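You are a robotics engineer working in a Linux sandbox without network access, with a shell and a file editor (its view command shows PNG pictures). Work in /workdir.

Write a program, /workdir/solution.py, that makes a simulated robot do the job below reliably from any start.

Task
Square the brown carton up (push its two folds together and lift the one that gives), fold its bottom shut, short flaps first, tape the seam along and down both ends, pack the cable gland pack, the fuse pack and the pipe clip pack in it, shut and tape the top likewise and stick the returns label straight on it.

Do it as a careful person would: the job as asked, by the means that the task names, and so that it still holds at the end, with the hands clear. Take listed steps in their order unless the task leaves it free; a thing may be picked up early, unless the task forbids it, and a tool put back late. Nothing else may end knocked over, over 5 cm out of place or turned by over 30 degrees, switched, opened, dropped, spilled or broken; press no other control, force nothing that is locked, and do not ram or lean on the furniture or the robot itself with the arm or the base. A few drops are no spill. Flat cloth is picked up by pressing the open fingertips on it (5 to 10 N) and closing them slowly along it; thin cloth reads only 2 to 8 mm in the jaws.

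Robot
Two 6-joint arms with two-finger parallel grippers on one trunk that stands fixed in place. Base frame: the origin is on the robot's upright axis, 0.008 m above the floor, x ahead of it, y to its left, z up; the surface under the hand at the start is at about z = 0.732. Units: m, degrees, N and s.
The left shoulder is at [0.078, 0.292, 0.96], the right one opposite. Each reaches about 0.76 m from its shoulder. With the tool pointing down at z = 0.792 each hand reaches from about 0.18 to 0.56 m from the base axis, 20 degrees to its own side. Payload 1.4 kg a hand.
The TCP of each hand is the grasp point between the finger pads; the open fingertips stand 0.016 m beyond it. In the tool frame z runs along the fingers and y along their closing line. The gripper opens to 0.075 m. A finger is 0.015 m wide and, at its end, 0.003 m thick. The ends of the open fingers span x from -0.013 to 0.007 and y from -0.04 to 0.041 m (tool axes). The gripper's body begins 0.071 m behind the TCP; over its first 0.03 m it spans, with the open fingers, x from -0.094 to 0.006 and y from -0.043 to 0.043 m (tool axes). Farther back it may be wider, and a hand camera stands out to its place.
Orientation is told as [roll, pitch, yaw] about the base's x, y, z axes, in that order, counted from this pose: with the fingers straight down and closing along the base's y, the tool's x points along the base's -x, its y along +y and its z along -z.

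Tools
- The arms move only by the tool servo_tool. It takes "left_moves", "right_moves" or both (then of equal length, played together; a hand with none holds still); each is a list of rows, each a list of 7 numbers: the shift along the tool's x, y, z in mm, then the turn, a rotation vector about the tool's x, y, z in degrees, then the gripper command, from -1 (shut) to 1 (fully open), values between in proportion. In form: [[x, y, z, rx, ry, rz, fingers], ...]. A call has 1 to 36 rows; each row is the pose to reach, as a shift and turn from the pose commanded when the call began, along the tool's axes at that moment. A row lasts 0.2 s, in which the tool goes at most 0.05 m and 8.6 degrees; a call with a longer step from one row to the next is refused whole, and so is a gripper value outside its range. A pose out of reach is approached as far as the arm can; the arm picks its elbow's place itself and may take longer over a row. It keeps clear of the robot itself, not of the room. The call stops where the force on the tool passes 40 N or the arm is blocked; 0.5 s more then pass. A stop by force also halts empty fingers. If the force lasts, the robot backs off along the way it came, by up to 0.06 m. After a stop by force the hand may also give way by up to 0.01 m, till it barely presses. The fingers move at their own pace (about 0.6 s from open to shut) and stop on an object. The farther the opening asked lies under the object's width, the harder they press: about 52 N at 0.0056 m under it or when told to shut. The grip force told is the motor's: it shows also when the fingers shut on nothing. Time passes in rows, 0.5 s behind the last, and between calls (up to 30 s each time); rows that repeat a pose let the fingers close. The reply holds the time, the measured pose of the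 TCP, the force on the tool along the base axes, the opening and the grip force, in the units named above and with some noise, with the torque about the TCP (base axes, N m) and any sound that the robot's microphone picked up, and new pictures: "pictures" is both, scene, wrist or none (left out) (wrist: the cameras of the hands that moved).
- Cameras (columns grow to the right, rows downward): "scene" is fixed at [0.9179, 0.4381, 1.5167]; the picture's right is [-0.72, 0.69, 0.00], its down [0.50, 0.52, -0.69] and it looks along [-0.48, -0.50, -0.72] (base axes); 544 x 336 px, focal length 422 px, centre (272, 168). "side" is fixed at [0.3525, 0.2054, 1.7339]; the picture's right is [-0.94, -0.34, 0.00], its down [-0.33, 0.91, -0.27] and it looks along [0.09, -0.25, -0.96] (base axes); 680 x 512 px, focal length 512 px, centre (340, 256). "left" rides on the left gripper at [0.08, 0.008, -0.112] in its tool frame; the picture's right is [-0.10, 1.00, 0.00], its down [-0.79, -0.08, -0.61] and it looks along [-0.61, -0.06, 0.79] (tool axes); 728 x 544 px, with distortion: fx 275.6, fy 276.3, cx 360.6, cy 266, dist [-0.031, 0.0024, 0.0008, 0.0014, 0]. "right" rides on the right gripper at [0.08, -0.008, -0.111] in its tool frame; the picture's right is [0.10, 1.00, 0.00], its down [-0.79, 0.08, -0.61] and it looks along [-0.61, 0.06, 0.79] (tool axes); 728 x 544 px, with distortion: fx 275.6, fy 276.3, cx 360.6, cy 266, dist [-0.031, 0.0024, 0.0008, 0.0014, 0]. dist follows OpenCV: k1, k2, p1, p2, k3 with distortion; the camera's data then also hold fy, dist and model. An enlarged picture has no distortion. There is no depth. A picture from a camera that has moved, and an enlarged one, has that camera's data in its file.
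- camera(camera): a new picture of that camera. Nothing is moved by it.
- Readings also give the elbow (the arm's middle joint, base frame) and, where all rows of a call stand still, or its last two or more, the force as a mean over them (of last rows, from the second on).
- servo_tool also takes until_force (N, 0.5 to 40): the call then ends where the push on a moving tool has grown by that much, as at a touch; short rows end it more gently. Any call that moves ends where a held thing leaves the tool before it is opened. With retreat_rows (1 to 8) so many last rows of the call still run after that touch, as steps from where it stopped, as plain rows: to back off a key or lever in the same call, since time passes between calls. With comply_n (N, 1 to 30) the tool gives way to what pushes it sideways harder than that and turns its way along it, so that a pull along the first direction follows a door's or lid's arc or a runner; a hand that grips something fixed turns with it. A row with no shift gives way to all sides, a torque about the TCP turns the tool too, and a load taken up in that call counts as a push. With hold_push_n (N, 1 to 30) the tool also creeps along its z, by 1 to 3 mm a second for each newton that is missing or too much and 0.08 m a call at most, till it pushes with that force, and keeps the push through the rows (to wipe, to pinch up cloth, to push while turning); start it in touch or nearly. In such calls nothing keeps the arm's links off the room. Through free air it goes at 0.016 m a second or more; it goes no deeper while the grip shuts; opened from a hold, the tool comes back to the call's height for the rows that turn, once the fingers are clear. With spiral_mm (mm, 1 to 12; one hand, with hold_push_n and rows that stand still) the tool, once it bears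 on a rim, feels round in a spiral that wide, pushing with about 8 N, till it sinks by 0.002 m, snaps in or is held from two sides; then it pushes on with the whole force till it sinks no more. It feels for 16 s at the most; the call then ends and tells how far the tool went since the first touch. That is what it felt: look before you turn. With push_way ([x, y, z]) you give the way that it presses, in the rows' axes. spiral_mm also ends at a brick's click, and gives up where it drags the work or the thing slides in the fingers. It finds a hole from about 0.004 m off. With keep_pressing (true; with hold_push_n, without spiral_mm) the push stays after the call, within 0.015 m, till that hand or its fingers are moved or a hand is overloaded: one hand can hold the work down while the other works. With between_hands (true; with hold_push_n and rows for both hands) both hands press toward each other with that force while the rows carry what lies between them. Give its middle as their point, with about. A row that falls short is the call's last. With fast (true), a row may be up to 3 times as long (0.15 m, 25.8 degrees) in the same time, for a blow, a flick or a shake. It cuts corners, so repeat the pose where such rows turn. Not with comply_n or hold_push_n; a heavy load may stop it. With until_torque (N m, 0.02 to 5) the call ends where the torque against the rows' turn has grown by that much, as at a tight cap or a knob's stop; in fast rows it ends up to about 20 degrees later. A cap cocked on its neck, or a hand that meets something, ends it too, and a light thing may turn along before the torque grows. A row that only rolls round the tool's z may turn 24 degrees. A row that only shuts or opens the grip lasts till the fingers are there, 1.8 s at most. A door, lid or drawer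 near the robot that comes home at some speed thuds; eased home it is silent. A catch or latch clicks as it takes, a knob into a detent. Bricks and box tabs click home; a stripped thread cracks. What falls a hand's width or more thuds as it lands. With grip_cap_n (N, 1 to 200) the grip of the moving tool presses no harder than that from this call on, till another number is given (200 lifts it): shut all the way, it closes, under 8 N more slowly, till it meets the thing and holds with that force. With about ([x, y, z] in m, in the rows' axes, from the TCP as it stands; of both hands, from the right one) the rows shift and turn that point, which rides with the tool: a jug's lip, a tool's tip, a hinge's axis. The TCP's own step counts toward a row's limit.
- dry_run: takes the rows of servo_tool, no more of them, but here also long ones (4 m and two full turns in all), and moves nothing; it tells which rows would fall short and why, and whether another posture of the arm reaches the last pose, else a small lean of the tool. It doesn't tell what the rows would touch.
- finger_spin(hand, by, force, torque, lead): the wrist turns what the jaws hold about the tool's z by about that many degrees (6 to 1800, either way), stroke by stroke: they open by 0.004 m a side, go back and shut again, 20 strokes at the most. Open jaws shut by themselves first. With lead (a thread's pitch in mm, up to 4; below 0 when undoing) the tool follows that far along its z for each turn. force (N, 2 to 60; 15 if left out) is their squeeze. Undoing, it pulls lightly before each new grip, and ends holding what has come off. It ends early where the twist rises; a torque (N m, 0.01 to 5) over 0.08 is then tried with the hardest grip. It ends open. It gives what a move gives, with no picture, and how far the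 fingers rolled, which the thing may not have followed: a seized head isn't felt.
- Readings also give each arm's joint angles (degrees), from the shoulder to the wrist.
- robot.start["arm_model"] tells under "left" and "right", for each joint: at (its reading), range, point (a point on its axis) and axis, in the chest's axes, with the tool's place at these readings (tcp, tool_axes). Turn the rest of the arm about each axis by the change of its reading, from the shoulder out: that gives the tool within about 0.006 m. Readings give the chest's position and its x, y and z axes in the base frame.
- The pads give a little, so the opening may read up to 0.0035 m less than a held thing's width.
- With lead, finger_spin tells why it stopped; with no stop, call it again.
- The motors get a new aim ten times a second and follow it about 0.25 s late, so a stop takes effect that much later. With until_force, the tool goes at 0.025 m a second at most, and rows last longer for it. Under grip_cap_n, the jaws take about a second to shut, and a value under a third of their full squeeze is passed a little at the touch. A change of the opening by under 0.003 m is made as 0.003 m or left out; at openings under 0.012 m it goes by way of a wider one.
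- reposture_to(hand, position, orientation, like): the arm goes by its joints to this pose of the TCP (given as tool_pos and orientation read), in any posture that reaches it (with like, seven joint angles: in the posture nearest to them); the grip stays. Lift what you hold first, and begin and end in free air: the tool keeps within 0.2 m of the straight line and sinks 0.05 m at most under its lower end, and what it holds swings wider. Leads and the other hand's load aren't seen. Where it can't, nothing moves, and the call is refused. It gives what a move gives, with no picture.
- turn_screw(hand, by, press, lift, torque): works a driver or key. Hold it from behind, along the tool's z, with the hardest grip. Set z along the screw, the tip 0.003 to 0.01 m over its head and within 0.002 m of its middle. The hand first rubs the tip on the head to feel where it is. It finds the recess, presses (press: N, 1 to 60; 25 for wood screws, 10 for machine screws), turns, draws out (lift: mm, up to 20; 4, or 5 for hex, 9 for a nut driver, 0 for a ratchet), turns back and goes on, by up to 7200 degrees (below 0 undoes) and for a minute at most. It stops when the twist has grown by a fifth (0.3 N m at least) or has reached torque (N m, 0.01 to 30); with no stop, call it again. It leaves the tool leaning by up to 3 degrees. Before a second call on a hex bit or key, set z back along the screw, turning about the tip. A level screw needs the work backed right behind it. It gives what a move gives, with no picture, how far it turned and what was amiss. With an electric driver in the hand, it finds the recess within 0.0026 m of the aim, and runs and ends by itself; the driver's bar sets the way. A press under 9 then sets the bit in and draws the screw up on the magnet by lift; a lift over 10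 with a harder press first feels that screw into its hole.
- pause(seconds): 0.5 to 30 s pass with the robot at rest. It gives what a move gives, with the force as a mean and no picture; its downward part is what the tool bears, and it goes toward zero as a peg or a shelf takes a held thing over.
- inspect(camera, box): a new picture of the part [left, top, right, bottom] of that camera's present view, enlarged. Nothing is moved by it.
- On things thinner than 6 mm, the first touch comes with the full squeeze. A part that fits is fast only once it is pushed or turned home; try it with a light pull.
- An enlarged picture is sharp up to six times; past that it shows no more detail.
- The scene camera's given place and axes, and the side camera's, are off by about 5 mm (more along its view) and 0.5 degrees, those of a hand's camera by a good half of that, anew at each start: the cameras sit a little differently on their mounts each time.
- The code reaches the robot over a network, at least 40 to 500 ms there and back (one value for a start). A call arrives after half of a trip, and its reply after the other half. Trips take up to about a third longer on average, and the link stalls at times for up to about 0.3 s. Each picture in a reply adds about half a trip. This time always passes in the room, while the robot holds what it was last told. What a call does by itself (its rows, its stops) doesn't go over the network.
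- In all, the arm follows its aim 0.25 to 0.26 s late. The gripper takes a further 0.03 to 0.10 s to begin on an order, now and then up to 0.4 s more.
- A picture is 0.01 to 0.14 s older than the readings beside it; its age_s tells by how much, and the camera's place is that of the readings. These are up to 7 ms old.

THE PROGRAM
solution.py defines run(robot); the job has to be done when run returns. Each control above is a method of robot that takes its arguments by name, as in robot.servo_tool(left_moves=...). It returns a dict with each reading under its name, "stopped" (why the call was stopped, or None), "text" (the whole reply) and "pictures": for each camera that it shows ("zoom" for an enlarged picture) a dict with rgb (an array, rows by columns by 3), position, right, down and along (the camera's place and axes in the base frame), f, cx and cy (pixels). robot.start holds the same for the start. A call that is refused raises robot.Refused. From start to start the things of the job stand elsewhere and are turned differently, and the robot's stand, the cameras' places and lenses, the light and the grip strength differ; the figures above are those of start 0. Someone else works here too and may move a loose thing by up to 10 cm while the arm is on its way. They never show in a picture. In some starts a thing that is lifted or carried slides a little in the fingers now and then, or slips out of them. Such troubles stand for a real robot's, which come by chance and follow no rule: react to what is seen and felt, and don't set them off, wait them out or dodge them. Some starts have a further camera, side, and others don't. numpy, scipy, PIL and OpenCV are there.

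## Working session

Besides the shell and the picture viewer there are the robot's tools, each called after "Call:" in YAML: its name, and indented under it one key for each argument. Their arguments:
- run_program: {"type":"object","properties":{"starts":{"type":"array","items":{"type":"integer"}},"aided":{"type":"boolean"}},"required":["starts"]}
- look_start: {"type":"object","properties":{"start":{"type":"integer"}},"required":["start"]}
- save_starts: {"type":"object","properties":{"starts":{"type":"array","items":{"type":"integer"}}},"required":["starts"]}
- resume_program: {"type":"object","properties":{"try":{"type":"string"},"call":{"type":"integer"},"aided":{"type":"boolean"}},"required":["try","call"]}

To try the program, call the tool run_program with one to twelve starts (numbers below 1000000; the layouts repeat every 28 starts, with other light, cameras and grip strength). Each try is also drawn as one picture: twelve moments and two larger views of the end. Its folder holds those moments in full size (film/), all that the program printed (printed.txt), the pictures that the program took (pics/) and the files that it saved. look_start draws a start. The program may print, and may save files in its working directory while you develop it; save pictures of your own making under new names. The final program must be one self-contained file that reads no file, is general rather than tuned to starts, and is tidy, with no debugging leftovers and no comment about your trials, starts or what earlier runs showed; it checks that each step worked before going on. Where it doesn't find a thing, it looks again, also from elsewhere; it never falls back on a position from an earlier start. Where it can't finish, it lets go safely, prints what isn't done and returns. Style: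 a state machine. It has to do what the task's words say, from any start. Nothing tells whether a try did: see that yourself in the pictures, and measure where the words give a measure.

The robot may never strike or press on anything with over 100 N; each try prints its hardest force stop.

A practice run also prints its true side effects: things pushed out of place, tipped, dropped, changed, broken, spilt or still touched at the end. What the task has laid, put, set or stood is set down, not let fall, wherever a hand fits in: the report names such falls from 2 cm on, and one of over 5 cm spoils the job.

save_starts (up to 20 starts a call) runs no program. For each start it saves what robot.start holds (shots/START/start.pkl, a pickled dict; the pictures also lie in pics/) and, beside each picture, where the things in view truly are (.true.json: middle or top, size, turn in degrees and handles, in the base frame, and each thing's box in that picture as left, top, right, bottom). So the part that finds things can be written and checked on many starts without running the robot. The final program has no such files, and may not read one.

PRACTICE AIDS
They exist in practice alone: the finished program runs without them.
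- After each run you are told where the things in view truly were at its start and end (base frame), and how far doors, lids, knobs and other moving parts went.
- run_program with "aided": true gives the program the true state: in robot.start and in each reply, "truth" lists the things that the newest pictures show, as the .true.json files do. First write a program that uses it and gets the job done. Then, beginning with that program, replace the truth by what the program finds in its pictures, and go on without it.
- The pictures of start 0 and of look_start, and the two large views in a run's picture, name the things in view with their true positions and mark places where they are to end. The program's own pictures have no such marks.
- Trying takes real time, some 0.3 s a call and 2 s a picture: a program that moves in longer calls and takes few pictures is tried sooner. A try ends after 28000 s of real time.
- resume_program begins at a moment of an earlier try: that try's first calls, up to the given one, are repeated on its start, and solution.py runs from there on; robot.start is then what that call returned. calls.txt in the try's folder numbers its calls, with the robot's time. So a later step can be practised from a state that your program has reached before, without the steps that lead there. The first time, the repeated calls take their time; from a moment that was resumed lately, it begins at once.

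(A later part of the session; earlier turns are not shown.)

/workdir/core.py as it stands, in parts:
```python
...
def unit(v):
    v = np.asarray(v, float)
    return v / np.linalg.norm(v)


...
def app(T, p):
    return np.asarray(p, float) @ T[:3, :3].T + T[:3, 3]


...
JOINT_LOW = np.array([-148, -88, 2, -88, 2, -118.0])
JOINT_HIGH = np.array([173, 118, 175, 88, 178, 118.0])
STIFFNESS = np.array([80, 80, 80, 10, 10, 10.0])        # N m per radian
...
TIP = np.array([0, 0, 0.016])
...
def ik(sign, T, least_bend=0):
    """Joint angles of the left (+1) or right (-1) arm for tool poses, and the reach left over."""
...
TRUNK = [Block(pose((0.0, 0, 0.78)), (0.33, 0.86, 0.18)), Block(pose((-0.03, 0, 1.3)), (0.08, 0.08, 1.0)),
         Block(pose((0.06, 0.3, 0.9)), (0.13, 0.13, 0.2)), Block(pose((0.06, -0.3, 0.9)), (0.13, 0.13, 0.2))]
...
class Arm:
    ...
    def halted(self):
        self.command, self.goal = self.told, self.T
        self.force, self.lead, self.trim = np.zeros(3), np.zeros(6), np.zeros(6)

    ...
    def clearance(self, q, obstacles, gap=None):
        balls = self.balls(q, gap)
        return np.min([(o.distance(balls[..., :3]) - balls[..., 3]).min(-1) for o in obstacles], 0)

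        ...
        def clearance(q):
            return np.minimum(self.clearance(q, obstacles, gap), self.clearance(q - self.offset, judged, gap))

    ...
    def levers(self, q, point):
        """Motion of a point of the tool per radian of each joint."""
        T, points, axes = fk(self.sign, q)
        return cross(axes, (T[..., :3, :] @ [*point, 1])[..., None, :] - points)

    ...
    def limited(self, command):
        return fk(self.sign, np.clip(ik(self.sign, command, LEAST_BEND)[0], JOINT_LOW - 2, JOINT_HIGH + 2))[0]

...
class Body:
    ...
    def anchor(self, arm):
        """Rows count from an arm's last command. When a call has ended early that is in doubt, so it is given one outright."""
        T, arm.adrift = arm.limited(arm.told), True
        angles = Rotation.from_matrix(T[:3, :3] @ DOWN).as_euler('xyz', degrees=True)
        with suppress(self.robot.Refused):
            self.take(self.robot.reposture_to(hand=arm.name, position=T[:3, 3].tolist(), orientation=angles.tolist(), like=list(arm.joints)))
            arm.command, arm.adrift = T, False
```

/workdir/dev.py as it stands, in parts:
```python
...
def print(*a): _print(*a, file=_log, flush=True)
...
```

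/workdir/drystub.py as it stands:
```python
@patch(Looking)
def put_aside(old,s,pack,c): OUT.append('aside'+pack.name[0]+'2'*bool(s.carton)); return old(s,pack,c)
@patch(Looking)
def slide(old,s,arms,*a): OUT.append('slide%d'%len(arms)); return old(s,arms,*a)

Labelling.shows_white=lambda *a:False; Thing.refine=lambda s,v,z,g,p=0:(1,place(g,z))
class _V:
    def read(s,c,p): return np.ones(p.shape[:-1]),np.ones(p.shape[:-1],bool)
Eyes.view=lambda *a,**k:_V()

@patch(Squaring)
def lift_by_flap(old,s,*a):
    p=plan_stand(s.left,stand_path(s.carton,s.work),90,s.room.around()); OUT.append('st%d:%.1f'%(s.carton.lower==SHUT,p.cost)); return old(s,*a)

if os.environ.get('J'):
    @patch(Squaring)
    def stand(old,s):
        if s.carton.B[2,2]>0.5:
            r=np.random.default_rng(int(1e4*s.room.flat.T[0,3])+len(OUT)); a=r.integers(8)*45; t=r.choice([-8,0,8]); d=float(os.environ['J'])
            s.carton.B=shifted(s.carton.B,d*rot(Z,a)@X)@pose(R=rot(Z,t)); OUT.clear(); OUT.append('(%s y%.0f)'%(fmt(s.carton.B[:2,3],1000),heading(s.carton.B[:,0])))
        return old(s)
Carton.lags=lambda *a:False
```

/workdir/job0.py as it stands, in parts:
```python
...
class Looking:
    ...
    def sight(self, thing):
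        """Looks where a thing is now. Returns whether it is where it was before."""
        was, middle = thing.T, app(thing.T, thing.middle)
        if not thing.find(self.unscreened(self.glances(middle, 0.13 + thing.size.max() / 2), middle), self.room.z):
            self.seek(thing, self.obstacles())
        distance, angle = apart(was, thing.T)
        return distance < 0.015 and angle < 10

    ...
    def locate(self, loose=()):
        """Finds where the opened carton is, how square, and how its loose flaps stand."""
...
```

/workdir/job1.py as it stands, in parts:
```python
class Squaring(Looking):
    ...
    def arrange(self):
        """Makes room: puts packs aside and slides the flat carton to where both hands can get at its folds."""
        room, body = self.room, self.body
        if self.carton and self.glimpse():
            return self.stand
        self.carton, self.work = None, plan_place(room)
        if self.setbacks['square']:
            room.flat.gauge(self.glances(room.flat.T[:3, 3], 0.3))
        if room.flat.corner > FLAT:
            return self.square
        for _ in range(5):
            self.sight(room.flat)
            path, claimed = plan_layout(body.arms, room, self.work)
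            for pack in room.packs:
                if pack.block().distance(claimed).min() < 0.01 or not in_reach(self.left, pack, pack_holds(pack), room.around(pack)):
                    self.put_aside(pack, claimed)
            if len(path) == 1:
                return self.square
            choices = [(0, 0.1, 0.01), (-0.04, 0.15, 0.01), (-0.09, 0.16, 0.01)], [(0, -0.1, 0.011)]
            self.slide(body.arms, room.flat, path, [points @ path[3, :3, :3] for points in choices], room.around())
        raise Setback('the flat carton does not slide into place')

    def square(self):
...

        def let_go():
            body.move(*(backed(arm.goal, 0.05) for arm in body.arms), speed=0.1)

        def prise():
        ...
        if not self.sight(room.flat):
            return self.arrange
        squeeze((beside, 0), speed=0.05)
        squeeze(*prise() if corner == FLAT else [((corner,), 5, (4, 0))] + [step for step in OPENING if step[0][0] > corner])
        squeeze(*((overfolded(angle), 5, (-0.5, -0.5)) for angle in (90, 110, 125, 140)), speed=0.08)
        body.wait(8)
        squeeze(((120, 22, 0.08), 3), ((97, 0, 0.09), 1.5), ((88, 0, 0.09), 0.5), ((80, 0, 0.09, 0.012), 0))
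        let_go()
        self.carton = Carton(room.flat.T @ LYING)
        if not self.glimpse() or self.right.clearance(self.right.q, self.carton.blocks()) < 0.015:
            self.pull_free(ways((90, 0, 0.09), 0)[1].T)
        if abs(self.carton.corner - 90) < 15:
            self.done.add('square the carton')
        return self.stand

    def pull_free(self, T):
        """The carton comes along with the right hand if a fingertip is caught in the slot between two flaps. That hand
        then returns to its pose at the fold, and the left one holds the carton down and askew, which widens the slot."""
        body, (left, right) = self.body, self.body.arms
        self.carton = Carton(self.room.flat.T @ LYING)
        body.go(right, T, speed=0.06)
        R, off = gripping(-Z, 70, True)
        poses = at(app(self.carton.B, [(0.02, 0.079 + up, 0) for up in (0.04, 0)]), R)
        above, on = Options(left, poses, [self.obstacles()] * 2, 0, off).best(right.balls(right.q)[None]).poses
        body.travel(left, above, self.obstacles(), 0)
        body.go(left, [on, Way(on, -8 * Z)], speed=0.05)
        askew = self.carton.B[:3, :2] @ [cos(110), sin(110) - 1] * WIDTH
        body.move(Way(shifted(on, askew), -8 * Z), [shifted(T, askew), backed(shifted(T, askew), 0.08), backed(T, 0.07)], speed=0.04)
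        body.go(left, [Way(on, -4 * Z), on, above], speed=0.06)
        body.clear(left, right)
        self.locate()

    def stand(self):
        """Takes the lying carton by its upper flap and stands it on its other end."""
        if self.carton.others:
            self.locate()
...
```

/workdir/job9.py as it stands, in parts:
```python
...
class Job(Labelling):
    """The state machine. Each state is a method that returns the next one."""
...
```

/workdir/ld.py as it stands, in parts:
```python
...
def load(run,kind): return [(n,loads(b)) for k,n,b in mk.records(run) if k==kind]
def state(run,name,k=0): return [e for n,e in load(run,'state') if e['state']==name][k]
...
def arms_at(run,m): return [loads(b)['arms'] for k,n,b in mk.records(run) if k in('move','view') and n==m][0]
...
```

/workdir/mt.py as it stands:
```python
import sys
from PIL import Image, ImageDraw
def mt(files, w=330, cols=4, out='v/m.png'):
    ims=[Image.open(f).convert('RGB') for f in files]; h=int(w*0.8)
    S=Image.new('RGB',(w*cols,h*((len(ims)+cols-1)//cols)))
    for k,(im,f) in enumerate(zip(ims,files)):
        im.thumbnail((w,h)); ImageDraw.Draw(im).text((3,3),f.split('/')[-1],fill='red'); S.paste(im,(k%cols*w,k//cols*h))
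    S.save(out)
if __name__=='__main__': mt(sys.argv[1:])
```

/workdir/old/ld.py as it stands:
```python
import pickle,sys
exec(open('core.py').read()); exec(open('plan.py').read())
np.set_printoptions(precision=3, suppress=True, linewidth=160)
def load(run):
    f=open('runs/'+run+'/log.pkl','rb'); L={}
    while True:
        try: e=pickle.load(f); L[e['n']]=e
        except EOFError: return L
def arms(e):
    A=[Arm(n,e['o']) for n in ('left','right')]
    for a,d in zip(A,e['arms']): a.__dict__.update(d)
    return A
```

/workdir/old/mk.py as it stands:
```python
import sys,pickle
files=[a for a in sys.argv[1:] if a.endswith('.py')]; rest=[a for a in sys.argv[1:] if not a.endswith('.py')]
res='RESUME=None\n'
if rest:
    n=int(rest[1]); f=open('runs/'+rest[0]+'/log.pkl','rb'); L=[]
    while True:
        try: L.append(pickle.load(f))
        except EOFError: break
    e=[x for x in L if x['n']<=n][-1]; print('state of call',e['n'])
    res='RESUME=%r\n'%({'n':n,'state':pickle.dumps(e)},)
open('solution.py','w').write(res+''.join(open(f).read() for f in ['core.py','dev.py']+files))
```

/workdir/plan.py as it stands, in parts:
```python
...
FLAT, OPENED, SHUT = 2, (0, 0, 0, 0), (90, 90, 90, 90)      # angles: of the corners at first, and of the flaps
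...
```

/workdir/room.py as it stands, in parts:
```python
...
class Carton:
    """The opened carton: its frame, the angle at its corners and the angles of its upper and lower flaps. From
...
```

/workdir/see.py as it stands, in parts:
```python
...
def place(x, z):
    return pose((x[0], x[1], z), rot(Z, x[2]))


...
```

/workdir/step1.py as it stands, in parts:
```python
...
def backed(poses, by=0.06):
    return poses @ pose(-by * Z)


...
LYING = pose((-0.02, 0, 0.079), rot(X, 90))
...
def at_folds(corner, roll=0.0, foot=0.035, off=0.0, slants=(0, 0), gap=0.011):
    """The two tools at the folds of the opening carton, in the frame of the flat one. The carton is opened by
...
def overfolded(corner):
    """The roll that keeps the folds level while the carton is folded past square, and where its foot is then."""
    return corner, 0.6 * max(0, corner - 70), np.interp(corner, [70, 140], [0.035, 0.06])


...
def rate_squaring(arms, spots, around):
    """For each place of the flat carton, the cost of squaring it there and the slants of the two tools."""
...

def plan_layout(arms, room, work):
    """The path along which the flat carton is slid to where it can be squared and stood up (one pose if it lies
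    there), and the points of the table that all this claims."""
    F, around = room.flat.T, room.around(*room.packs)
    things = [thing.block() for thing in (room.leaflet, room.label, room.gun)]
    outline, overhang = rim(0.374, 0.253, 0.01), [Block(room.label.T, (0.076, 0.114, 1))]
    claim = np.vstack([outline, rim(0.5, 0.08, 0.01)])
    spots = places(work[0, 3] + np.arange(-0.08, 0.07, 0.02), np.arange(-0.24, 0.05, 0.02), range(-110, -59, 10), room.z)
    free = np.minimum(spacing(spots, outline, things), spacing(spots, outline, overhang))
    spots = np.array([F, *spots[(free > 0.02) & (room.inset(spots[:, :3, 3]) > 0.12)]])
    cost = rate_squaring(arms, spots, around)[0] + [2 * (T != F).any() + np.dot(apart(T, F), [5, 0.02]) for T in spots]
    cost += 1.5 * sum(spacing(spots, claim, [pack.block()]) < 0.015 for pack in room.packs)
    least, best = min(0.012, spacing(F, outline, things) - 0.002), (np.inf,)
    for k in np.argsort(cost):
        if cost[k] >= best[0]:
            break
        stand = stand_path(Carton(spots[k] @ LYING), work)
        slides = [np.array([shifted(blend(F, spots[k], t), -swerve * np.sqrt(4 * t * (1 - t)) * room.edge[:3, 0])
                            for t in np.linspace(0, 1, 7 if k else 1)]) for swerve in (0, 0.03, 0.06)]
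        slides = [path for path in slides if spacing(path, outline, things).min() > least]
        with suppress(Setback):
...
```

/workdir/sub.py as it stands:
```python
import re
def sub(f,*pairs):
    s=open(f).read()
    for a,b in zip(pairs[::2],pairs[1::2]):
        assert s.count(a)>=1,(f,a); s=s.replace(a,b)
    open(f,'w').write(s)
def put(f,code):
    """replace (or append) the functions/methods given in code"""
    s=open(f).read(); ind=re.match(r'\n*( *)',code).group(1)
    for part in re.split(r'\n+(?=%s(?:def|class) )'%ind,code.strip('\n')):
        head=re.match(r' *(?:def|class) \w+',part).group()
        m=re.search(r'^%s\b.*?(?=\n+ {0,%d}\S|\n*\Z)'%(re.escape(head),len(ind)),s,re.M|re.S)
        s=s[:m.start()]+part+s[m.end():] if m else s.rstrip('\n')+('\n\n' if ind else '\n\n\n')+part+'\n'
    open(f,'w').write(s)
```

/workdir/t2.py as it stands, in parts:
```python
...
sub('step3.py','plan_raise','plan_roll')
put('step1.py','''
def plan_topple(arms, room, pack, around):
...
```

```bash
cd /workdir && cat > t9.py <<'E'
exec(open('ld.py').read())
import pickle
s=pickle.load(open('/workdir/shots/0/start.pkl','rb'))
m=s['arm_model']['right']; print({k:v for k,v in m.items() if k in('at','range')})
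e=state('182_start483','square'); arms=arms_at('182_start483',112)
for F in (place([.445,-.226,-122],.735),place([.39,-.293,-119],.735),place([.413,-.202,-91],.743)):
  sl=rate_squaring(arms,F[None],[None])
  print('cost',sl[0],sl[1]); sl=sl[1][0]
  for stage,force,down in (((FLAT,0,.035,.009),0,(0,0)),((FLAT,),8,(4,3)),((FLAT,),12,(5,4)),((FLAT,),21,(6,-1)),((34,),13,(4,0)),(overfolded(140),5,(0,0)),((80,0,.09,.012),0,(0,0)),((80,0,.09,.012),-1,(0,0))):
    A,B=(F@T for T in at_folds(*stage,slants=sl)); push=max(0,force)*unit(app(B,TIP)-app(A,TIP))
    if force<0: A,B=backed(A,.05),backed(B,.05)
    o=[]
    for a,T,f in zip(arms,(A,B),(push*[1,1,0]-down[0]*Z,-push-down[1]*Z)):
        q=ik(a.sign,T)[0]; q=q+np.degrees(a.levers(q,TIP)@f/STIFFNESS)-a.offset
        o+=[q.round(0),round(float(a.clearance(q,TRUNK,0.01)),3)]
    print(stage[0],force,*o)
E
python3 t9.py; cat dry.py | head -60 | cut -c1-200
```

```text
{'at': [22.12, 22.22, 0.0, 85.17, 72.44, 89.65, 21.96], 'range': [[-148.0, 173.0], [-88.0, 118.0], [0.0, 0.0], [2.0, 175.0], [-88.0, 88.0], [2.0, 178.0], [-118.0, 118.0]]}
cost [2.951] [[30  0]]
2 0 [31. 71. 49. 24. 73. 10.] 0.128 [-35.  36. 117.  29.  64.  -3.] 0.054
2 8 [35. 73. 50. 26. 67. 12.] 0.126 [-31.  36. 118.  27.  58.  -0.] 0.064
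2 12 [37. 73. 50. 26. 63. 13.] 0.126 [-31.  37. 118.  27.  55.   1.] 0.067
2 21 [41. 74. 51. 27. 54. 15.] 0.125 [-29.  36. 118.  29.  44.   3.] 0.076
34 13 [37. 73. 50. 25. 61. 13.] 0.126 [-31.  27. 115.  40.  44.  -0.] 0.092
140 5 [34. 69. 31. 38. 43. 15.] 0.125 [-18.  21. 118.  20.  32.  24.] 0.146
80 0 [31. 76. 48. 17. 57. 12.] 0.129 [-32.  21. 112.  47.  39.   0.] 0.111
80 -1 [29. 65. 62. 16. 55.  9.] 0.127 [-38.  21. 105.  63.  39. -10.] 0.1
cost [2.184] [[30  0]]
2 0 [40. 65. 62. 14. 80. 21.] 0.122 [-48.  40. 109.  40.  66. -22.] 0.043
2 8 [45. 67. 62. 15. 74. 23.] 0.122 [-45.  41. 111.  41.  59. -19.] 0.027
2 12 [46. 67. 62. 15. 70. 24.] 0.122 [-44.  41. 112.  42.  56. -18.] 0.023
2 21 [50. 67. 62. 13. 61. 26.] 0.114 [-42.  40. 112.  48.  46. -15.] 0.031
34 13 [46. 67. 62. 13. 68. 24.] 0.122 [-44.  33. 107.  59.  46. -21.] 0.066
140 5 [44. 58. 53. 18. 51. 27.] 0.122 [-32.  25. 112.  50.  29.  -7.] 0.105
80 0 [41. 69. 62.  4. 65. 23.] 0.123 [-45.  29. 101.  70.  42. -26.] 0.104
80 -1 [39. 58. 76.  2. 63. 21.] 0.123 [-51.  30.  92.  83.  44. -34.] 0.122
cost [1.149] [[ 0 20]]
2 0 [31. 55. 77. 34. 71. 33.] 0.126 [-28.  40. 105.  31.  58. -31.] 0.113
2 8 [34. 57. 75. 29. 67. 36.] 0.124 [-25.  40. 108.  34.  53. -28.] 0.096
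2 12 [35. 57. 74. 26. 64. 37.] 0.124 [-24.  41. 108.  37.  50. -28.] 0.09
2 21 [37. 57. 73. 20. 58. 39.] 0.123 [-22.  40. 109.  43.  40. -25.] 0.084
34 13 [34. 56. 76. 24. 62. 37.] 0.124 [-24.  35. 100.  56.  40. -32.] 0.109
140 5 [34. 44. 76. 23. 47. 45.] 0.129 [-13.  29. 100.  54.  27. -25.] 0.142
80 0 [31. 58. 81. 16. 58. 38.] 0.125 [-25.  34.  88.  70.  37. -40.] 0.139
80 -1 [28. 51. 86. 21. 56. 35.] 0.128 [-31.  36.  78.  85.  38. -49.] 0.135
"""dry.py RUN state [as] | dry.py L[,L..]|all [dz] : run the job with perfect arms and eyes"""
import os; os.environ['OMP_NUM_THREADS']='1'
exec(open('ld.py').read())
OUT=[]
def play(s,rows,options):
    for a in rows[0]:
        a.T=a.told=a.goal; a.command=rows[-1][a][0]; a.q=ik(a.sign,a.T)[0]
        a.gap=max(a.order,getattr(a,'width',0))
        if a.order>0.011: a.width=0; a.gap=a.order
        l=leeway(a.sign,np.array([r[a][0] for r in rows])).min()
        if l<0.01: OUT.append('reach(%s %s %.0f)'%([f for f in traceback.extract_stack() if f.name not in ('play','move','go')][-1].name,a.name[0],l))
    s.heard='rip'+' snap'*(traceback.extract_stack()[-4].name=='finish_tape' and traceback.extract_stack()[-3].name=='go'); return True
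Body.play=play; Body.wait=lambda s,t:None
def grip(s,arm,gap,cap=200):
    f=sys._getframe(1).f_locals; arm.order=gap
    arm.width=(f['load'].width if 'load' in f else 0.004) if gap==0 else 0; arm.gap=max(gap,arm.width); return arm.gap
Body.grip=grip
Eyes.view=lambda *a,**k:None; Eyes.close_ups=lambda *a:[]; Looking.glances=lambda *a:[]
Carton.find=Thing.find=lambda *a,**k:True; Thing.find_hold=lambda s,*a:a[2]
if os.path.exists('drystub.py'): exec(open('drystub.py').read())
def go(job,name,until=()):
    OUT.clear(); st=getattr(job,name); t=time.time()
    try:
        while st and st.__name__ not in until: name=st.__name__; st=st()
        r='ok'
    except Setback as e: r='SETBACK %s %s'%(e,'>'.join(dict.fromkeys(f.name for f in traceback.extract_tb(e.__traceback__)[2:] if f.name[0] not in '<_')))
    return '%s %s %.0fs %s'%(name,r,time.time()-t,' '.join(dict.fromkeys(OUT)))
def fresh(L,dz=0):
    class R: start=pickle.load(open(glob.glob('shots/*/start.pkl')[0],'rb'))
    job=Job(R); job.room=room=upgrade(loads(open('lay.pkl','rb').read())[L]); dz=0.737+dz-room.z; room.z+=dz
    for t in [room.flat,room.gun,room.label,room.leaflet]+room.packs: t.T=shifted(t.T,dz*Z)
    for a in job.body.arms: a.goal=a.T=a.told=a.command=fk(a.sign,REST)[0]; a.q=REST
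    return job
def resumed(run,name):
    job=state(run,name.split('#')[0],int((name+'#0').split('#')[1]))['job']; upgrade(job.room); job.carton and job.carton.__dict__.setdefault('sprung',False); [setattr(a,'adrift',False) for a in job.b
    job.__dict__.setdefault('lost', None); job.torn=False; job.setbacks=Counter(); job.__dict__.setdefault('done', {'pack the ' + p.name for p in job.__dict__.get('packed', [])}); job.body.__dict__.se
    for a in job.body.arms: a.width=a.gap*(a.order==0)
    return job
def one(a):
    try: return '%d %s'%(a[0],go(fresh(*a),'arrange'))
    except Exception: return '%d %s'%(a[0],str([(f.name,f.lineno) for f in traceback.extract_tb(sys.exc_info()[2])][-2:])+repr(sys.exc_info()[1]))
if __name__=='__main__' and len(sys.argv)>1:
    A=sys.argv[1:]
    if '_' in A[0]:
        print(go(resumed(*A[:2]),A[-1].split('#')[0]))
    else:
        import multiprocessing as mp
        with mp.Pool() as p: print('\n'.join(p.map(one,[(L,float((A+[0])[1])) for L in (sorted(loads(open('lay.pkl','rb').read())) if A[0]=='all' else map(int,A[0].split(',')))],1)))
```

```bash
cd /workdir && sed -n 94,115p dev.py | cut -c1-260; echo; cat runs/1[5-9]*/log.txt | grep -c "^!reach"; cat runs/1[5-9]*/log.txt | grep "^!SHORT" | sed 's/.*: \(.*\); short.*/\1/' | sort | uniq -c; grep -h -A1 "^!SHORT.*body" runs/1[5-9]*/log.txt | grep -v "^--" | cut -c1-175 | tail -20; grep -h -A1 "^!reach" runs/1[6-9]*/log.txt | grep -v "^--" | paste - - | cut -c1-110 | tail -12
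```

```text
    def come_away(old, s):
        try: return old(s)
        except Exception as e:
            print('!RECOVER' if isinstance(e, Setback) else '!CRASH', D.n, repr(e), [f.name + ':%d' % f.lineno for f in traceback.extract_tb(e.__traceback__) if f.name != '<lambda>']); raise
def upgrade(room):
    room.packs.sort(key=lambda p: -p.size[2])
    things = lambda r: [r.flat, r.gun, r.label, r.leaflet] + r.packs
    for old, new in zip(things(room), things(Room())): old.__dict__ = {**new.__dict__, **{k: v for k, v in old.__dict__.items() if k in ('T', 'held', 'holder', 'fallen', 'corner')}}; old.__class__ = new.__class__
    return room
def run(robot):
    global _log, _pk
    _log, _pk = open('log.txt', 'w'), open('log.pkl', 'wb'); hooks(); robot = Counted(robot)
    if RESUME:
        e = loads(RESUME['state'], robot); job, state, D.n, D.truth = e['job'], RESUME.get('as') or e['state'], RESUME['n'], e['truth']; upgrade(job.room); job.carton and job.carton.__dict__.setdefault('sprung', False); [a.__dict__.setdefault('adrift', False) 
    else: job, state = Job(robot), 'survey'
    if RESUME and 'arms' in RESUME:
        for a, b in zip(job.body.arms, loads(RESUME['arms'], robot)['arms']): a.__dict__.update(b.__dict__)
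    job.__dict__.setdefault('torn', False); job.setbacks = Counter(); job.__dict__.setdefault('done', {'pack the ' + p.name for p in job.__dict__.get('packed', [])}); job.body.__dict__.setdefault('trail', [dict.fromkeys(job.body.arms)]); D.job = job; job.body.
    try: job.run(getattr(job, state))
    except Setback: pass
    except Exception: print('!CRASH', traceback.format_exc())
    print('= end', D.n, '%.0fs' % (time.time() - D.t0), carton_text())

60
      5 joint 4 at its end (1 is at the shoulder)
      1 joint 4, 6 at its end (1 is at the shoulder)
      2 joint 6 at its end (1 is at the shoulder)
      5 the arm would meet the robot's body
!SHORT 11 left  row 17 (row 17: the arm would meet the robot's body; short by 0.014 m and 9.0 degrees)
  13 travel l 342,-247,858 e -1,-1,-0 F 2,-3,-2 g 0 # wall 2  @486,-300,738 y-95 t0 
!SHORT 315 left  row 5 (row 5: the arm would meet the robot's body; short by 0.007 m and 1.0 degrees)
!SETBACK 316 an arm has fallen short ['turn:2521', 'lift_by_walls:2237', 'bring:1981', 'travel:464', 'go:452', 'move:399', 'play:2836', 'play:441']
!SHORT 11 left  row 17 (row 17: the arm would meet the robot's body; short by 0.014 m and 9.0 degrees)
  13 travel l 343,-246,859 e 0,-1,1 F 1,-3,-2 g 0 # wall 2  @489,-312,748 y-118 t0 
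!SHORT 502 left  row 5 (row 5: the arm would meet the robot's body; short by 0.007 m and 0.0 degrees)
!SETBACK 503 an arm has fallen short ['take_pack:2569', 'fetch:1961', 'go:452', 'move:399', 'play:2871', 'play:441']
!SHORT 11 left  row 17 (row 17: the arm would meet the robot's body; short by 0.012 m and 9.0 degrees)
  13 travel l 344,-246,863 e 1,-0,5 F 2,-4,-3 g 0 # wall 2  @489,-312,748 y-118 t0 
!reach 682 right [ -9.  51.  47.  90.  28. -45.]	  682 travel r 308,-302,1022 e 0,-2,-0 F 0,0,-0 g 0 # wall 88
!reach 389 right [-10.  55.  48.  89.  21. -66.]	  389 lead l 350,30,976 e -2,-0,-2 F -3,4,3 g 0 | r 524,-224,
!reach 390 right [-10.  55.  48.  89.  21. -66.]	  390 come_away l 350,30,976 e -1,0,-2 F -3,3,2 g 0 | r 524,-
!reach 156 right [-16.  55.  51.  90.  35. -51.]	  156 let_go l 416,40,766 e -5,-3,1 F -0,1,1 g 0 | r 490,-286
!reach 222 right [-17.  58.  44.  90.  38. -39.]	  222 let_go l 446,32,763 e -2,-1,-2 F -1,2,2 g 0 | r 500,-30
!reach 227 right [-15.  49.  51.  90.  44. -34.]	!SHORT 227 right row 1 (row 1: joint 4 at its end (1 is at th
!reach 229 right [-16.  52.  51.  88.  42. -36.]	  229 come_away l 446,33,763 e -2,-1,-2 F -1,2,2 g 0 | r 484,
!reach 125 right [-20.  52.  54.  90.  36. -60.]	  125 let_go l 390,16,772 e -2,-1,-2 F -1,2,3 g 0 | r 476,-31
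!reach 130 right [-19.  44.  60.  90.  42. -53.]	  130 travel r 305,-344,1022 e 1,-1,-0 F 0,0,0 g 0 # wall 92 
!reach 142 right [-31.  55.  46.  90.  38. -28.]	  142 let_go l 534,-64,771 e -0,-0,-2 F -1,1,2 g 0 | r 482,-3
!reach 140 right [-29.  43.  69.  90.  43. -45.]	!SHORT 140 right row 3 (row 3: joint 4 at its end (1 is at th
!reach 167 right [-42.  41.  73.  90.  37. -69.]	!SHORT 167 right row 3 (row 3: joint 4 at its end (1 is at th
```

```bash
cd /workdir; cat > t9.py <<'E'
exec(open('ld.py').read())
import re
for f in sorted(glob.glob('runs/1[6-9]*/log.txt')):
    L=open(f).read(); run=f.split('/')[1]
    for m in re.finditer(r'!reach (\d+) (\w+) (\[.*?\])\n(!SHORT)?',L):
        try: a=[a for a in arms_at(run,int(m[1])) if a.name==m[2]][0]
        except IndexError: continue
        c=ik(a.sign,a.command)[0]
        if (c>JOINT_HIGH).any() or (c<JOINT_LOW).any(): print(run,m[1],bool(m[4]),'cmd',c.round(1),'ik(told)',ik(a.sign,a.told)[0].round(1),'read',np.delete(a.joints,2))
E
python3 t9.py | tail -14
```

```text
172_start448 509 False cmd [-10.2  59.4  40.7  90.   20.  -51.2] ik(told) [ -9.9  57.6  43.8  87.1  19.6 -49.3] read [ -9.8  57.6  43.7  87.1  19.6 -49.4]
172_start448 510 False cmd [-10.2  59.4  40.7  90.   20.  -51.2] ik(told) [ -9.9  57.9  43.1  87.6  19.6 -49.7] read [ -9.9  57.6  43.7  87.   19.6 -49.5]
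172_start448 652 False cmd [ -8.6  58.6  34.6  90.   19.9 -76.8] ik(told) [ -8.4  57.1  37.1  88.4  19.7 -76.2] read [ -8.4  56.9  37.5  88.   19.6 -76. ]
172_start448 653 False cmd [ -8.6  58.6  34.6  90.   19.9 -76.8] ik(told) [ -8.4  57.1  37.1  88.4  19.7 -76.1] read [ -8.4  56.9  37.5  88.   19.6 -76. ]
172_start448 678 False cmd [-10.2  59.3  42.3  90.   19.8 -51.3] ik(told) [ -9.9  57.4  45.5  86.7  19.  -49.4] read [ -9.9  57.4  45.6  86.8  19.  -49.4]
172_start448 679 False cmd [-10.2  59.5  39.7  90.   19.8 -51.3] ik(told) [ -9.9  57.6  42.5  87.1  19.4 -49.7] read [ -9.9  57.7  42.3  87.3  19.4 -49.7]
172_start448 680 False cmd [-10.2  59.5  39.7  90.   19.8 -51.3] ik(told) [ -9.9  57.7  42.4  87.2  19.4 -49.6] read [ -9.9  57.7  42.3  87.2  19.4 -49.7]
174_start451 389 False cmd [-10.4  54.8  47.9  88.9  20.6 -66.4] ik(told) [-10.3  54.3  48.1  85.5  20.8 -66.2] read [-10.3  54.1  48.5  85.3  20.8 -66.1]
174_start451 390 False cmd [-10.4  54.8  47.9  88.9  20.6 -66.4] ik(told) [-10.3  54.2  48.3  85.4  20.7 -66.3] read [-10.3  54.1  48.5  85.2  20.8 -66.1]
174_start452 156 False cmd [-15.9  54.5  50.7  89.6  35.2 -50.9] ik(told) [-15.6  53.1  53.   87.8  35.  -50.2] read [-15.6  53.1  53.   87.7  35.1 -50.2]
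174_start452 222 False cmd [-17.   57.7  44.2  90.   38.5 -39.4] ik(told) [-16.7  55.8  47.6  87.3  38.1 -38.5] read [-16.7  55.7  47.8  87.2  38.1 -38.5]
174_start452 229 False cmd [-16.   51.8  50.7  88.1  41.8 -35.9] ik(told) [-16.   51.8  50.9  88.1  41.8 -35.8] read [-16.   51.8  51.   88.   41.8 -35.8]
174_start455 125 False cmd [-20.5  51.8  54.1  90.   35.6 -60.3] ik(told) [-20.3  50.2  56.3  88.1  35.2 -59.2] read [-20.3  50.3  56.3  88.2  35.3 -59.3]
176_start462 142 False cmd [-31.1  55.3  45.7  89.7  38.2 -27.6] ik(told) [-30.7  54.   47.7  87.7  37.9 -26.5] read [-30.7  54.   47.7  87.7  37.9 -26.5]
```

```bash
cd /workdir && python3 - <<'E'
from sub import *
sub('core.py', "JOINT_LOW - 2, JOINT_HIGH + 2))[0]", "JOINT_LOW - 1, JOINT_HIGH + 1))[0]")
sub('job1.py', """        let_go()
        self.carton = Carton(room.flat.T @ LYING)
""", """        self.carton = Carton(room.flat.T @ LYING)
        let_go()
""", """        if abs(self.carton.corner - 90) < 15:
            self.done.add('square the carton')
        return self.stand
""", """        return self.stand
""", """            self.locate()
        if self.carton.B[2, 2] > 0.5:
""", """            self.locate()
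        if abs(self.carton.corner - 90) < 15:
            self.done.add('square the carton')
        if self.carton.B[2, 2] > 0.5:
""", """        for _ in range(5):
            self.sight(room.flat)
            path, claimed = plan_layout(body.arms, room, self.work)
""", """        for failures in (self.setbacks['square'], 0, 0, 0, 0):
            self.sight(room.flat)
            path, claimed = plan_layout(body.arms, room, self.work, failures)
""")
sub('step1.py', "def plan_layout(arms, room, work):", "def plan_layout(arms, room, work, failures):",
"""    there), and the points of the table that all this claims.\"\"\"""", """    there), and the points of the table that all this claims. Failures at squaring count against leaving it where it is.\"\"\"""",
"""    least, best = min(0.012,""", """    cost[0] += 2 * failures
    least, best = min(0.012,""")
E
grep -n "plan_layout" *.py | grep -v solution | cut -c1-120; python3 mk.py; python3 mt.py runs/181_start486/film/0[5-9]*.png runs/181_start486/film/1*.png
```

```text
job1.py:18:            path, claimed = plan_layout(body.arms, room, self.work, failures)
step1.py:129:def plan_layout(arms, room, work, failures):
top.py:12:    with suppress(Setback): poly(app(plan_layout(job.body.arms,r,W)[0][-1],cuboid((.37,.25,0))),(0,100,0))
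```

View /workdir/v/m.png

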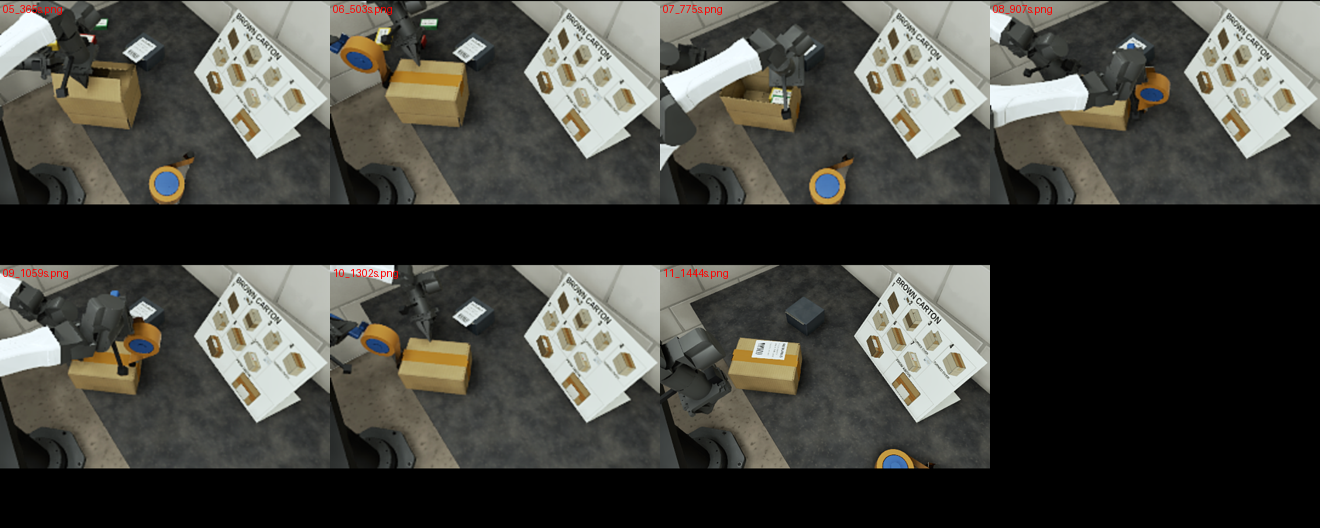

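```bash
cd /workdir && cat > x6.py <<'E'
_run0 = Job.run
def _run1(s, state):
    for a in s.body.arms:
        a.read(s.body.robot.start); a.halted(); a.order = 0; s.body.anchor(a)
    s.setbacks['square'] = 1
    s.room.flat.T = place([.39, -.293, -119], s.room.z)
    return _run0(s, state)
Job.run = _run1
E
python3 mk.py until=turn_gun 182_start483 square as=arrange x6.py
```

```text
resume 182_start483 105
```

Call:
resume_program:
  try: "181_start483"
  call: 188
  aided: true

```text
start 483: the program ran to its end; ended at 416 s after 125 calls; force stops 1, the hardest at 40 N; side effects: none; picture: runs/183_start483/film.png
truly, at the start (base frame, m): brown carton middle [0.401, -0.127, 0.735], turned -62.0 degrees; cable gland pack middle [0.374, 0.167, 0.754], turned 176.0 degrees; brown carton inside top [0.362, -0.148, 0.812], turned -62.0 degrees; fuse pack middle [0.369, 0.064, 0.744], turned -73.0 degrees; pipe clip pack middle [0.408, 0.316, 0.753], turned -126.0 degrees; returns label middle [0.578, 0.112, 0.809], turned -60.0 degrees; brown carton left bottom flap middle [0.31, -0.136, 0.742], turned to 0.0 degrees (shut 90.0, open 0.0); brown carton front bottom flap middle [0.323, -0.169, 0.735], turned to 0.0 degrees (shut 90.0, open 0.0); brown carton left wall middle [0.385, -0.096, 0.742], turned to 2.0 degrees (shut 90.0, open 0.0); label feeder middle [0.6, 0.125, 0.771], turned -60.0 degrees; brown carton left top flap middle [0.459, -0.056, 0.742], turned to 0.0 degrees (shut 90.0, open 0.0); brown carton back bottom flap middle [0.395, -0.301, 0.745], turned to 0.0 degrees (shut 90.0, open 0.0); brown carton front top flap middle [0.48, -0.085, 0.735], turned to 0.0 degrees (shut 90.0, open 0.0); brown carton back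 wall middle [0.473, -0.259, 0.745], turned to 178.0 degrees (shut 90.0, open 0.0); brown carton right wall middle [0.49, -0.29, 0.738], turned to 2.0 degrees (shut 90.0, open 0.0); brown carton back top flap middle [0.551, -0.216, 0.745], turned to 0.0 degrees (shut 90.0, open 0.0)
truly, at the end (base frame, m): brown carton middle [0.487, -0.181, 0.735], turned -109.0 degrees; cable gland pack middle [0.548, 0.412, 0.754], turned -180.0 degrees; brown carton inside top [0.445, -0.166, 0.812], turned -109.0 degrees; fuse pack middle [0.543, 0.27, 0.744], turned 30.0 degrees; pipe clip pack middle [0.408, 0.316, 0.753], turned -126.0 degrees; returns label middle [0.578, 0.112, 0.809], turned -60.0 degrees; brown carton back bottom flap middle [0.391, -0.185, 0.885], turned to 0.1 degrees (shut 90.0, open 0.0); brown carton right bottom flap middle [0.364, -0.276, 0.81], turned to -0.0 degrees (shut 90.0, open 0.0); brown carton back wall middle [0.475, -0.214, 0.885], turned to 103.6 degrees (shut 90.0, open 0.0); brown carton right wall middle [0.445, -0.303, 0.81], turned to 76.4 degrees (shut 90.0, open 0.0); brown carton back top flap middle [0.559, -0.243, 0.885], turned to 0.1 degrees (shut 90.0, open 0.0); brown carton right top flap middle [0.525, -0.331, 0.81], turned to -0.0 degrees (shut 90.0, open 0.0); brown carton front bottom flap middle [0.403, -0.152, 0.735], turned to 0.0 degrees (shut 90.0, open 0.0); brown carton left bottom flap middle [0.437, -0.064, 0.811], turned to 0.0 degrees (shut 90.0, open 0.0); brown carton left wall middle [0.517, -0.092, 0.811], turned to 76.4 degrees (shut 90.0, open 0.0); brown carton front top flap middle [0.571, -0.21, 0.736], turned to 0.6 degrees (shut 90.0, open 0.0)
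truly, parts that move: brown carton left bottom flap turns from 90 (shut) to 0 (open) degrees: 0 at the start, 0 to 0 on the way, 0 at the end; brown carton front bottom flap turns from 90 (shut) to 0 (open) degrees: 0 at the start, 0 to 0.2 on the way, 0 at the end; brown carton left wall turns from 90 (shut) to 0 (open) degrees: 2 at the start, 2 to 129.9 on the way, 76.4 at the end; brown carton left top flap turns from 90 (shut) to 0 (open) degrees: 0 at the start, 0 to 0.1 on the way, 0.1 at the end; brown carton back bottom flap turns from 90 (shut) to 0 (open) degrees: 0 at the start, 0 to 0.1 on the way, 0.1 at the end; brown carton front top flap turns from 90 (shut) to 0 (open) degrees: 0 at the start, 0 to 0.7 on the way, 0.6 at the end; brown carton back wall turns from 90 (shut) to 0 (open) degrees: 178 at the start, 50.1 to 178 on the way, 103.6 at the end; brown carton right wall turns from 90 (shut) to 0 (open) degrees: 2 at the start, 2 to 129.9 on the way, 76.4 at the end
```

```bash
cd /workdir && grep "^[!=]" runs/183_start483/log.txt | cut -c1-190; cat runs/183_start483/printed.txt; grep -n -i -B6 -A22 "stop" runs/183_start483/log.txt | cut -c1-170 | head -60
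```

```text
= 107 arrange 185s wall 2  @396,-292,740 y-119 t0
= 113 square 190s wall 2  @396,-292,740 y-119 t0
!SHORT 122 right row 2 (row 2: the arm would meet the robot's body; short by 0.015 m and 3.0 degrees)
!SETBACK 124 an arm has fallen short ['square:2167', 'prise:2153', 'squeeze:2144', 'move:399', 'play:2872', 'play:441']
= 131 arrange 208s wall 2  @397,-290,740 y-119 t0
= 149 square 230s wall 2  @462,-213,740 y-113 t0
!SETBACK 160 a finger has slipped off its fold ['square:2167', 'prise:2154', 'squeeze:2146']
= 169 arrange 252s wall 2  @422,-290,740 y-107 t0
= 189 square 278s wall 2  @464,-217,740 y-111 t0
!STOP 211 stopped in row 3 (right hand): the force on the tool passed its limit at 40 N (the readings are from after the stop); the commanded pose is now the me
!SETBACK 211 an arm has been stopped ['square:2168', 'squeeze:2144', 'move:399', 'play:2872', 'play:445']
= 216 arrange 322s wall 76  @481,-198,810 y-109 t0
= 220 square 326s wall 76  @481,-198,810 y-109 t0
!SETBACK 220 the right arm has no room ['square:2133', 'rate_squaring:1376', '__init__:532']
= 223 arrange 328s wall 76  @481,-198,810 y-109 t0
= 227 square 331s wall 76  @481,-198,810 y-109 t0
!SETBACK 227 the right arm has no room ['square:2133', 'rate_squaring:1376', '__init__:532']
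= end 230 333s wall 76  @481,-198,810 y-109 t0
72-  205 squeeze l 524,-43,741 e -7,-1,0 F -2,-8,-4 g 0 | r 412,-341,852 e 2,13,6 F 1,5,-2 g 23 # wall 54  @478,-188,798 y-111 t0 
73-  206 squeeze l 524,-41,741 e -7,1,0 F -1,-6,-4 g 0 | r 417,-320,865 e -3,8,-1 F 1,3,-0 g 23 # wall 63  @480,-178,804 y-111 t0 
74-  207 squeeze l 524,-41,741 e -7,1,1 F -1,-5,-4 g 0 | r 430,-293,878 e -1,5,-3 F 1,2,-0 g 23 # wall 75  @483,-163,811 y-112 t0 
75-  208 squeeze l 512,-64,783 e -14,-11,-3 F -1,-1,3 g 0 | r 436,-279,889 e -1,6,1 F 1,2,0 g 23 # wall 91  @478,-170,816 y-110 t2 
76-  209 squeeze l 507,-74,816 e -12,-1,-14 F -2,-3,2 g 0 | r 442,-270,893 e 1,2,3 F 2,4,-1 g 26 # wall 106  @478,-178,826 y-110 t4 
77-  210 squeeze l 516,-85,855 e 5,9,-5 F -2,-7,-1 g 0 | r 444,-268,885 e -1,-5,-6 F 4,8,-1 g 26 # wall 120  @488,-184,841 y-110 t11 
78:!STOP 211 stopped in row 3 (right hand): the force on the tool passed its limit at 40 N (the readings are from after the stop); the commanded pose is now the me
79:!SETBACK 211 an arm has been stopped ['square:2168', 'squeeze:2144', 'move:399', 'play:2872', 'play:445']
80:square: an arm has been stopped
81-  212 come_away l 521,-98,885 e 0,0,-0 F 0,-0,-0 g 0 | r 450,-265,883 e -0,0,0 F 0,-0,0 g 26 # wall 130  @489,-194,850 y-112 t23 
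82-  214 travel l 304,300,1020 e -3,0,-1 F -0,0,1 g 0 # wall 98  @490,-172,812 y-109 t0 
83-  216 travel r 306,-302,1023 e -1,-2,1 F -0,0,2 g 0 # wall 76  @481,-198,810 y-109 t0 
84-= 216 arrange 322s wall 76  @481,-198,810 y-109 t0
85-= 220 square 326s wall 76  @481,-198,810 y-109 t0
86-!SETBACK 220 the right arm has no room ['square:2133', 'rate_squaring:1376', '__init__:532']
87-square: the right arm has no room
88-  221 come_away l 304,300,1020 e -3,0,-2 F -0,0,1 g 0 | r 306,-302,1023 e -1,-2,1 F -0,0,2 g 0 # wall 76  @481,-198,810 y-109 t0 
89-  222 travel l 304,300,1020 e -3,0,-2 F -0,0,1 g 0 # wall 76  @481,-198,810 y-109 t0 
90-  223 travel r 306,-302,1023 e -1,-2,1 F -0,0,2 g 0 # wall 76  @481,-198,810 y-109 t0 
91-= 223 arrange 328s wall 76  @481,-198,810 y-109 t0
92-= 227 square 331s wall 76  @481,-198,810 y-109 t0
93-!SETBACK 227 the right arm has no room ['square:2133', 'rate_squaring:1376', '__init__:532']
94-square: the right arm has no room
95-  228 come_away l 304,300,1020 e -3,0,-2 F -0,0,1 g 0 | r 306,-302,1023 e -1,-2,1 F -0,0,2 g 0 # wall 76  @481,-198,810 y-109 t0 
96-  229 travel l 304,300,1020 e -3,0,-2 F -0,0,1 g 0 # wall 76  @481,-198,810 y-109 t0 
97-  230 travel r 306,-302,1023 e -1,-2,1 F -0,0,2 g 0 # wall 76  @481,-198,810 y-109 t0 
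98-Not done: square the carton, fold the bottom, tape the bottom, pack the cable gland pack, pack the fuse pack, pack the pipe clip pack, fold the top, tape the top, put 
99-= end 230 333s wall 76  @481,-198,810 y-109 t0
```

```bash
cd /workdir && ./lg 183_483 155 160 | cut -c1-170; grep -E "^ +(19[6-9]|20[0-2]) " runs/183_start483/log.txt | cut -c1-150;  grep -E "^ +(15[6-9]|160) " runs/183_start483/log.txt | sed 's/.*#//' ; cat > sq.py <<'E'
import glob,re,sys,numpy as np
R=[]
for f in sorted(glob.glob('runs/1[5-9]*/log.txt')+glob.glob('runs/2??_*/log.txt')):
    if int(f[5:8])<int(sys.argv[1]): continue
    for part in re.split(r'^= \d+ ',open(f).read(),flags=re.M):
        if not part.startswith('square'): continue
        S=re.findall(r'(\d+) squeeze l (\S+) e (\S+) F (\S+) g \d+ \| r (\S+) e (\S+) F (\S+) g (\d+) # wall (\d+).*?@(\S+) y(\S+)',part)
        if len(S)<4 or S[0][8]!='2': continue
        z=eval(S[0][9])[2]-5
        R.append((f[5:-8],S[0][0],'yaw',S[0][10],'gap',S[0][7],'lz',[eval(s[1])[2]-z for s in S[1:4]],'rz',[eval(s[4])[2]-z for s in S[1:4]],'wall',[s[8] for s in S[4:7]],'SLIP' if 'slipped' in part else 'NOT' if 'not opened' in part else ''))
seen=set()
for r in sorted(R,key=lambda r:r[9][2]):
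    if (r[0][-3:],r[1]) not in seen or len(sys.argv)>2: print(*[str(x).replace(' ','') for x in r])
    seen.add((r[0][-3:],r[1]))
E
python3 sq.py 150 | sed 's/_start/_/' | awk '{print $1,$4,$6,$8,$10,$12,$13}' | paste - - | column -t
```

```text
~ 155 carton True 4 share 0.96 ('455,-215', -113) ('491,-144,735', -113.0)
  156 squeeze l 537,-30,742 e 0,1,0 F 1,-1,-2 g 0 | r 380,-406,742 e -1,-0,-1 F 0,1,-0 g 14
  157 squeeze l 537,-29,740 e -0,2,-1 F 1,-1,-6 g 0 | r 379,-406,740 e -3,0,-2 F 0,1,-3 g 14
  158 squeeze l 531,-39,741 e -3,1,-1 F -1,-9,-8 g 0 | r 382,-383,741 e -3,15,-1 F 2,6,-3 g 14
  159 squeeze l 530,-41,741 e -4,-1,-1 F -3,-13,-9 g 0 | r 382,-382,741 e -3,16,-1 F 4,9,-4 g 13
  160 squeeze l 466,-108,742 e -68,-68,-0 F -1,0,1 g 0 | r 389,-337,783 e 4,61,21 F 0,-0,2 g 14
!SETBACK 160 a finger has slipped off its fold ['square:2167', 'prise:2154', 'squeeze:2146']
square: a finger has slipped off its fold
  196 squeeze l 531,-33,742 e -3,0,-0 F 1,-0,-1 g 0 | r 388,-410,743 e -1,1,-1 F 0,-0,-1 g 11 # wall 2  @464,-217,740 y-111 t0 
  197 squeeze l 530,-32,740 e -4,1,-2 F 1,-0,-5 g 0 | r 386,-410,740 e -3,-0,-4 F -0,0,-3 g 11 # wall 2  @464,-217,740 y-111 t0 
  198 squeeze l 523,-43,741 e -7,-2,-1 F -0,-9,-8 g 0 | r 385,-390,741 e -8,11,-3 F 4,7,-6 g 10 # wall 2  @466,-214,740 y-111 t0 
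  199 squeeze l 523,-45,742 e -8,-4,-0 F -2,-12,-9 g 0 | r 385,-389,741 e -7,13,-3 F 5,10,-6 g 10 # wall 2  @466,-214,740 y-111 t0 
  200 squeeze l 522,-46,741 e -9,-5,-1 F -3,-14,-8 g 0 | r 392,-388,768 e -1,14,4 F 4,11,1 g 10 # wall 11  @468,-214,752 y-111 t0 
  201 squeeze l 521,-50,742 e -10,-9,0 F -6,-20,-8 g 0 | r 396,-382,786 e 3,20,12 F 7,17,-2 g 10 # wall 19  @471,-213,762 y-110 t0 
  202 squeeze l 521,-50,742 e -10,-8,1 F -5,-19,-8 g 0 | r 396,-379,793 e 1,15,8 F 6,16,-2 g 10 # wall 22  @471,-211,766 y-110 t0 
 wall 2  @462,-213,740 y-113 t0 
 wall 2  @462,-213,740 y-113 t0 
 wall 2  @464,-206,740 y-113 t0 
 wall 2  @464,-206,740 y-113 t0 
 wall 2  @422,-290,740 y-107 t0 bash: column: command not found
```

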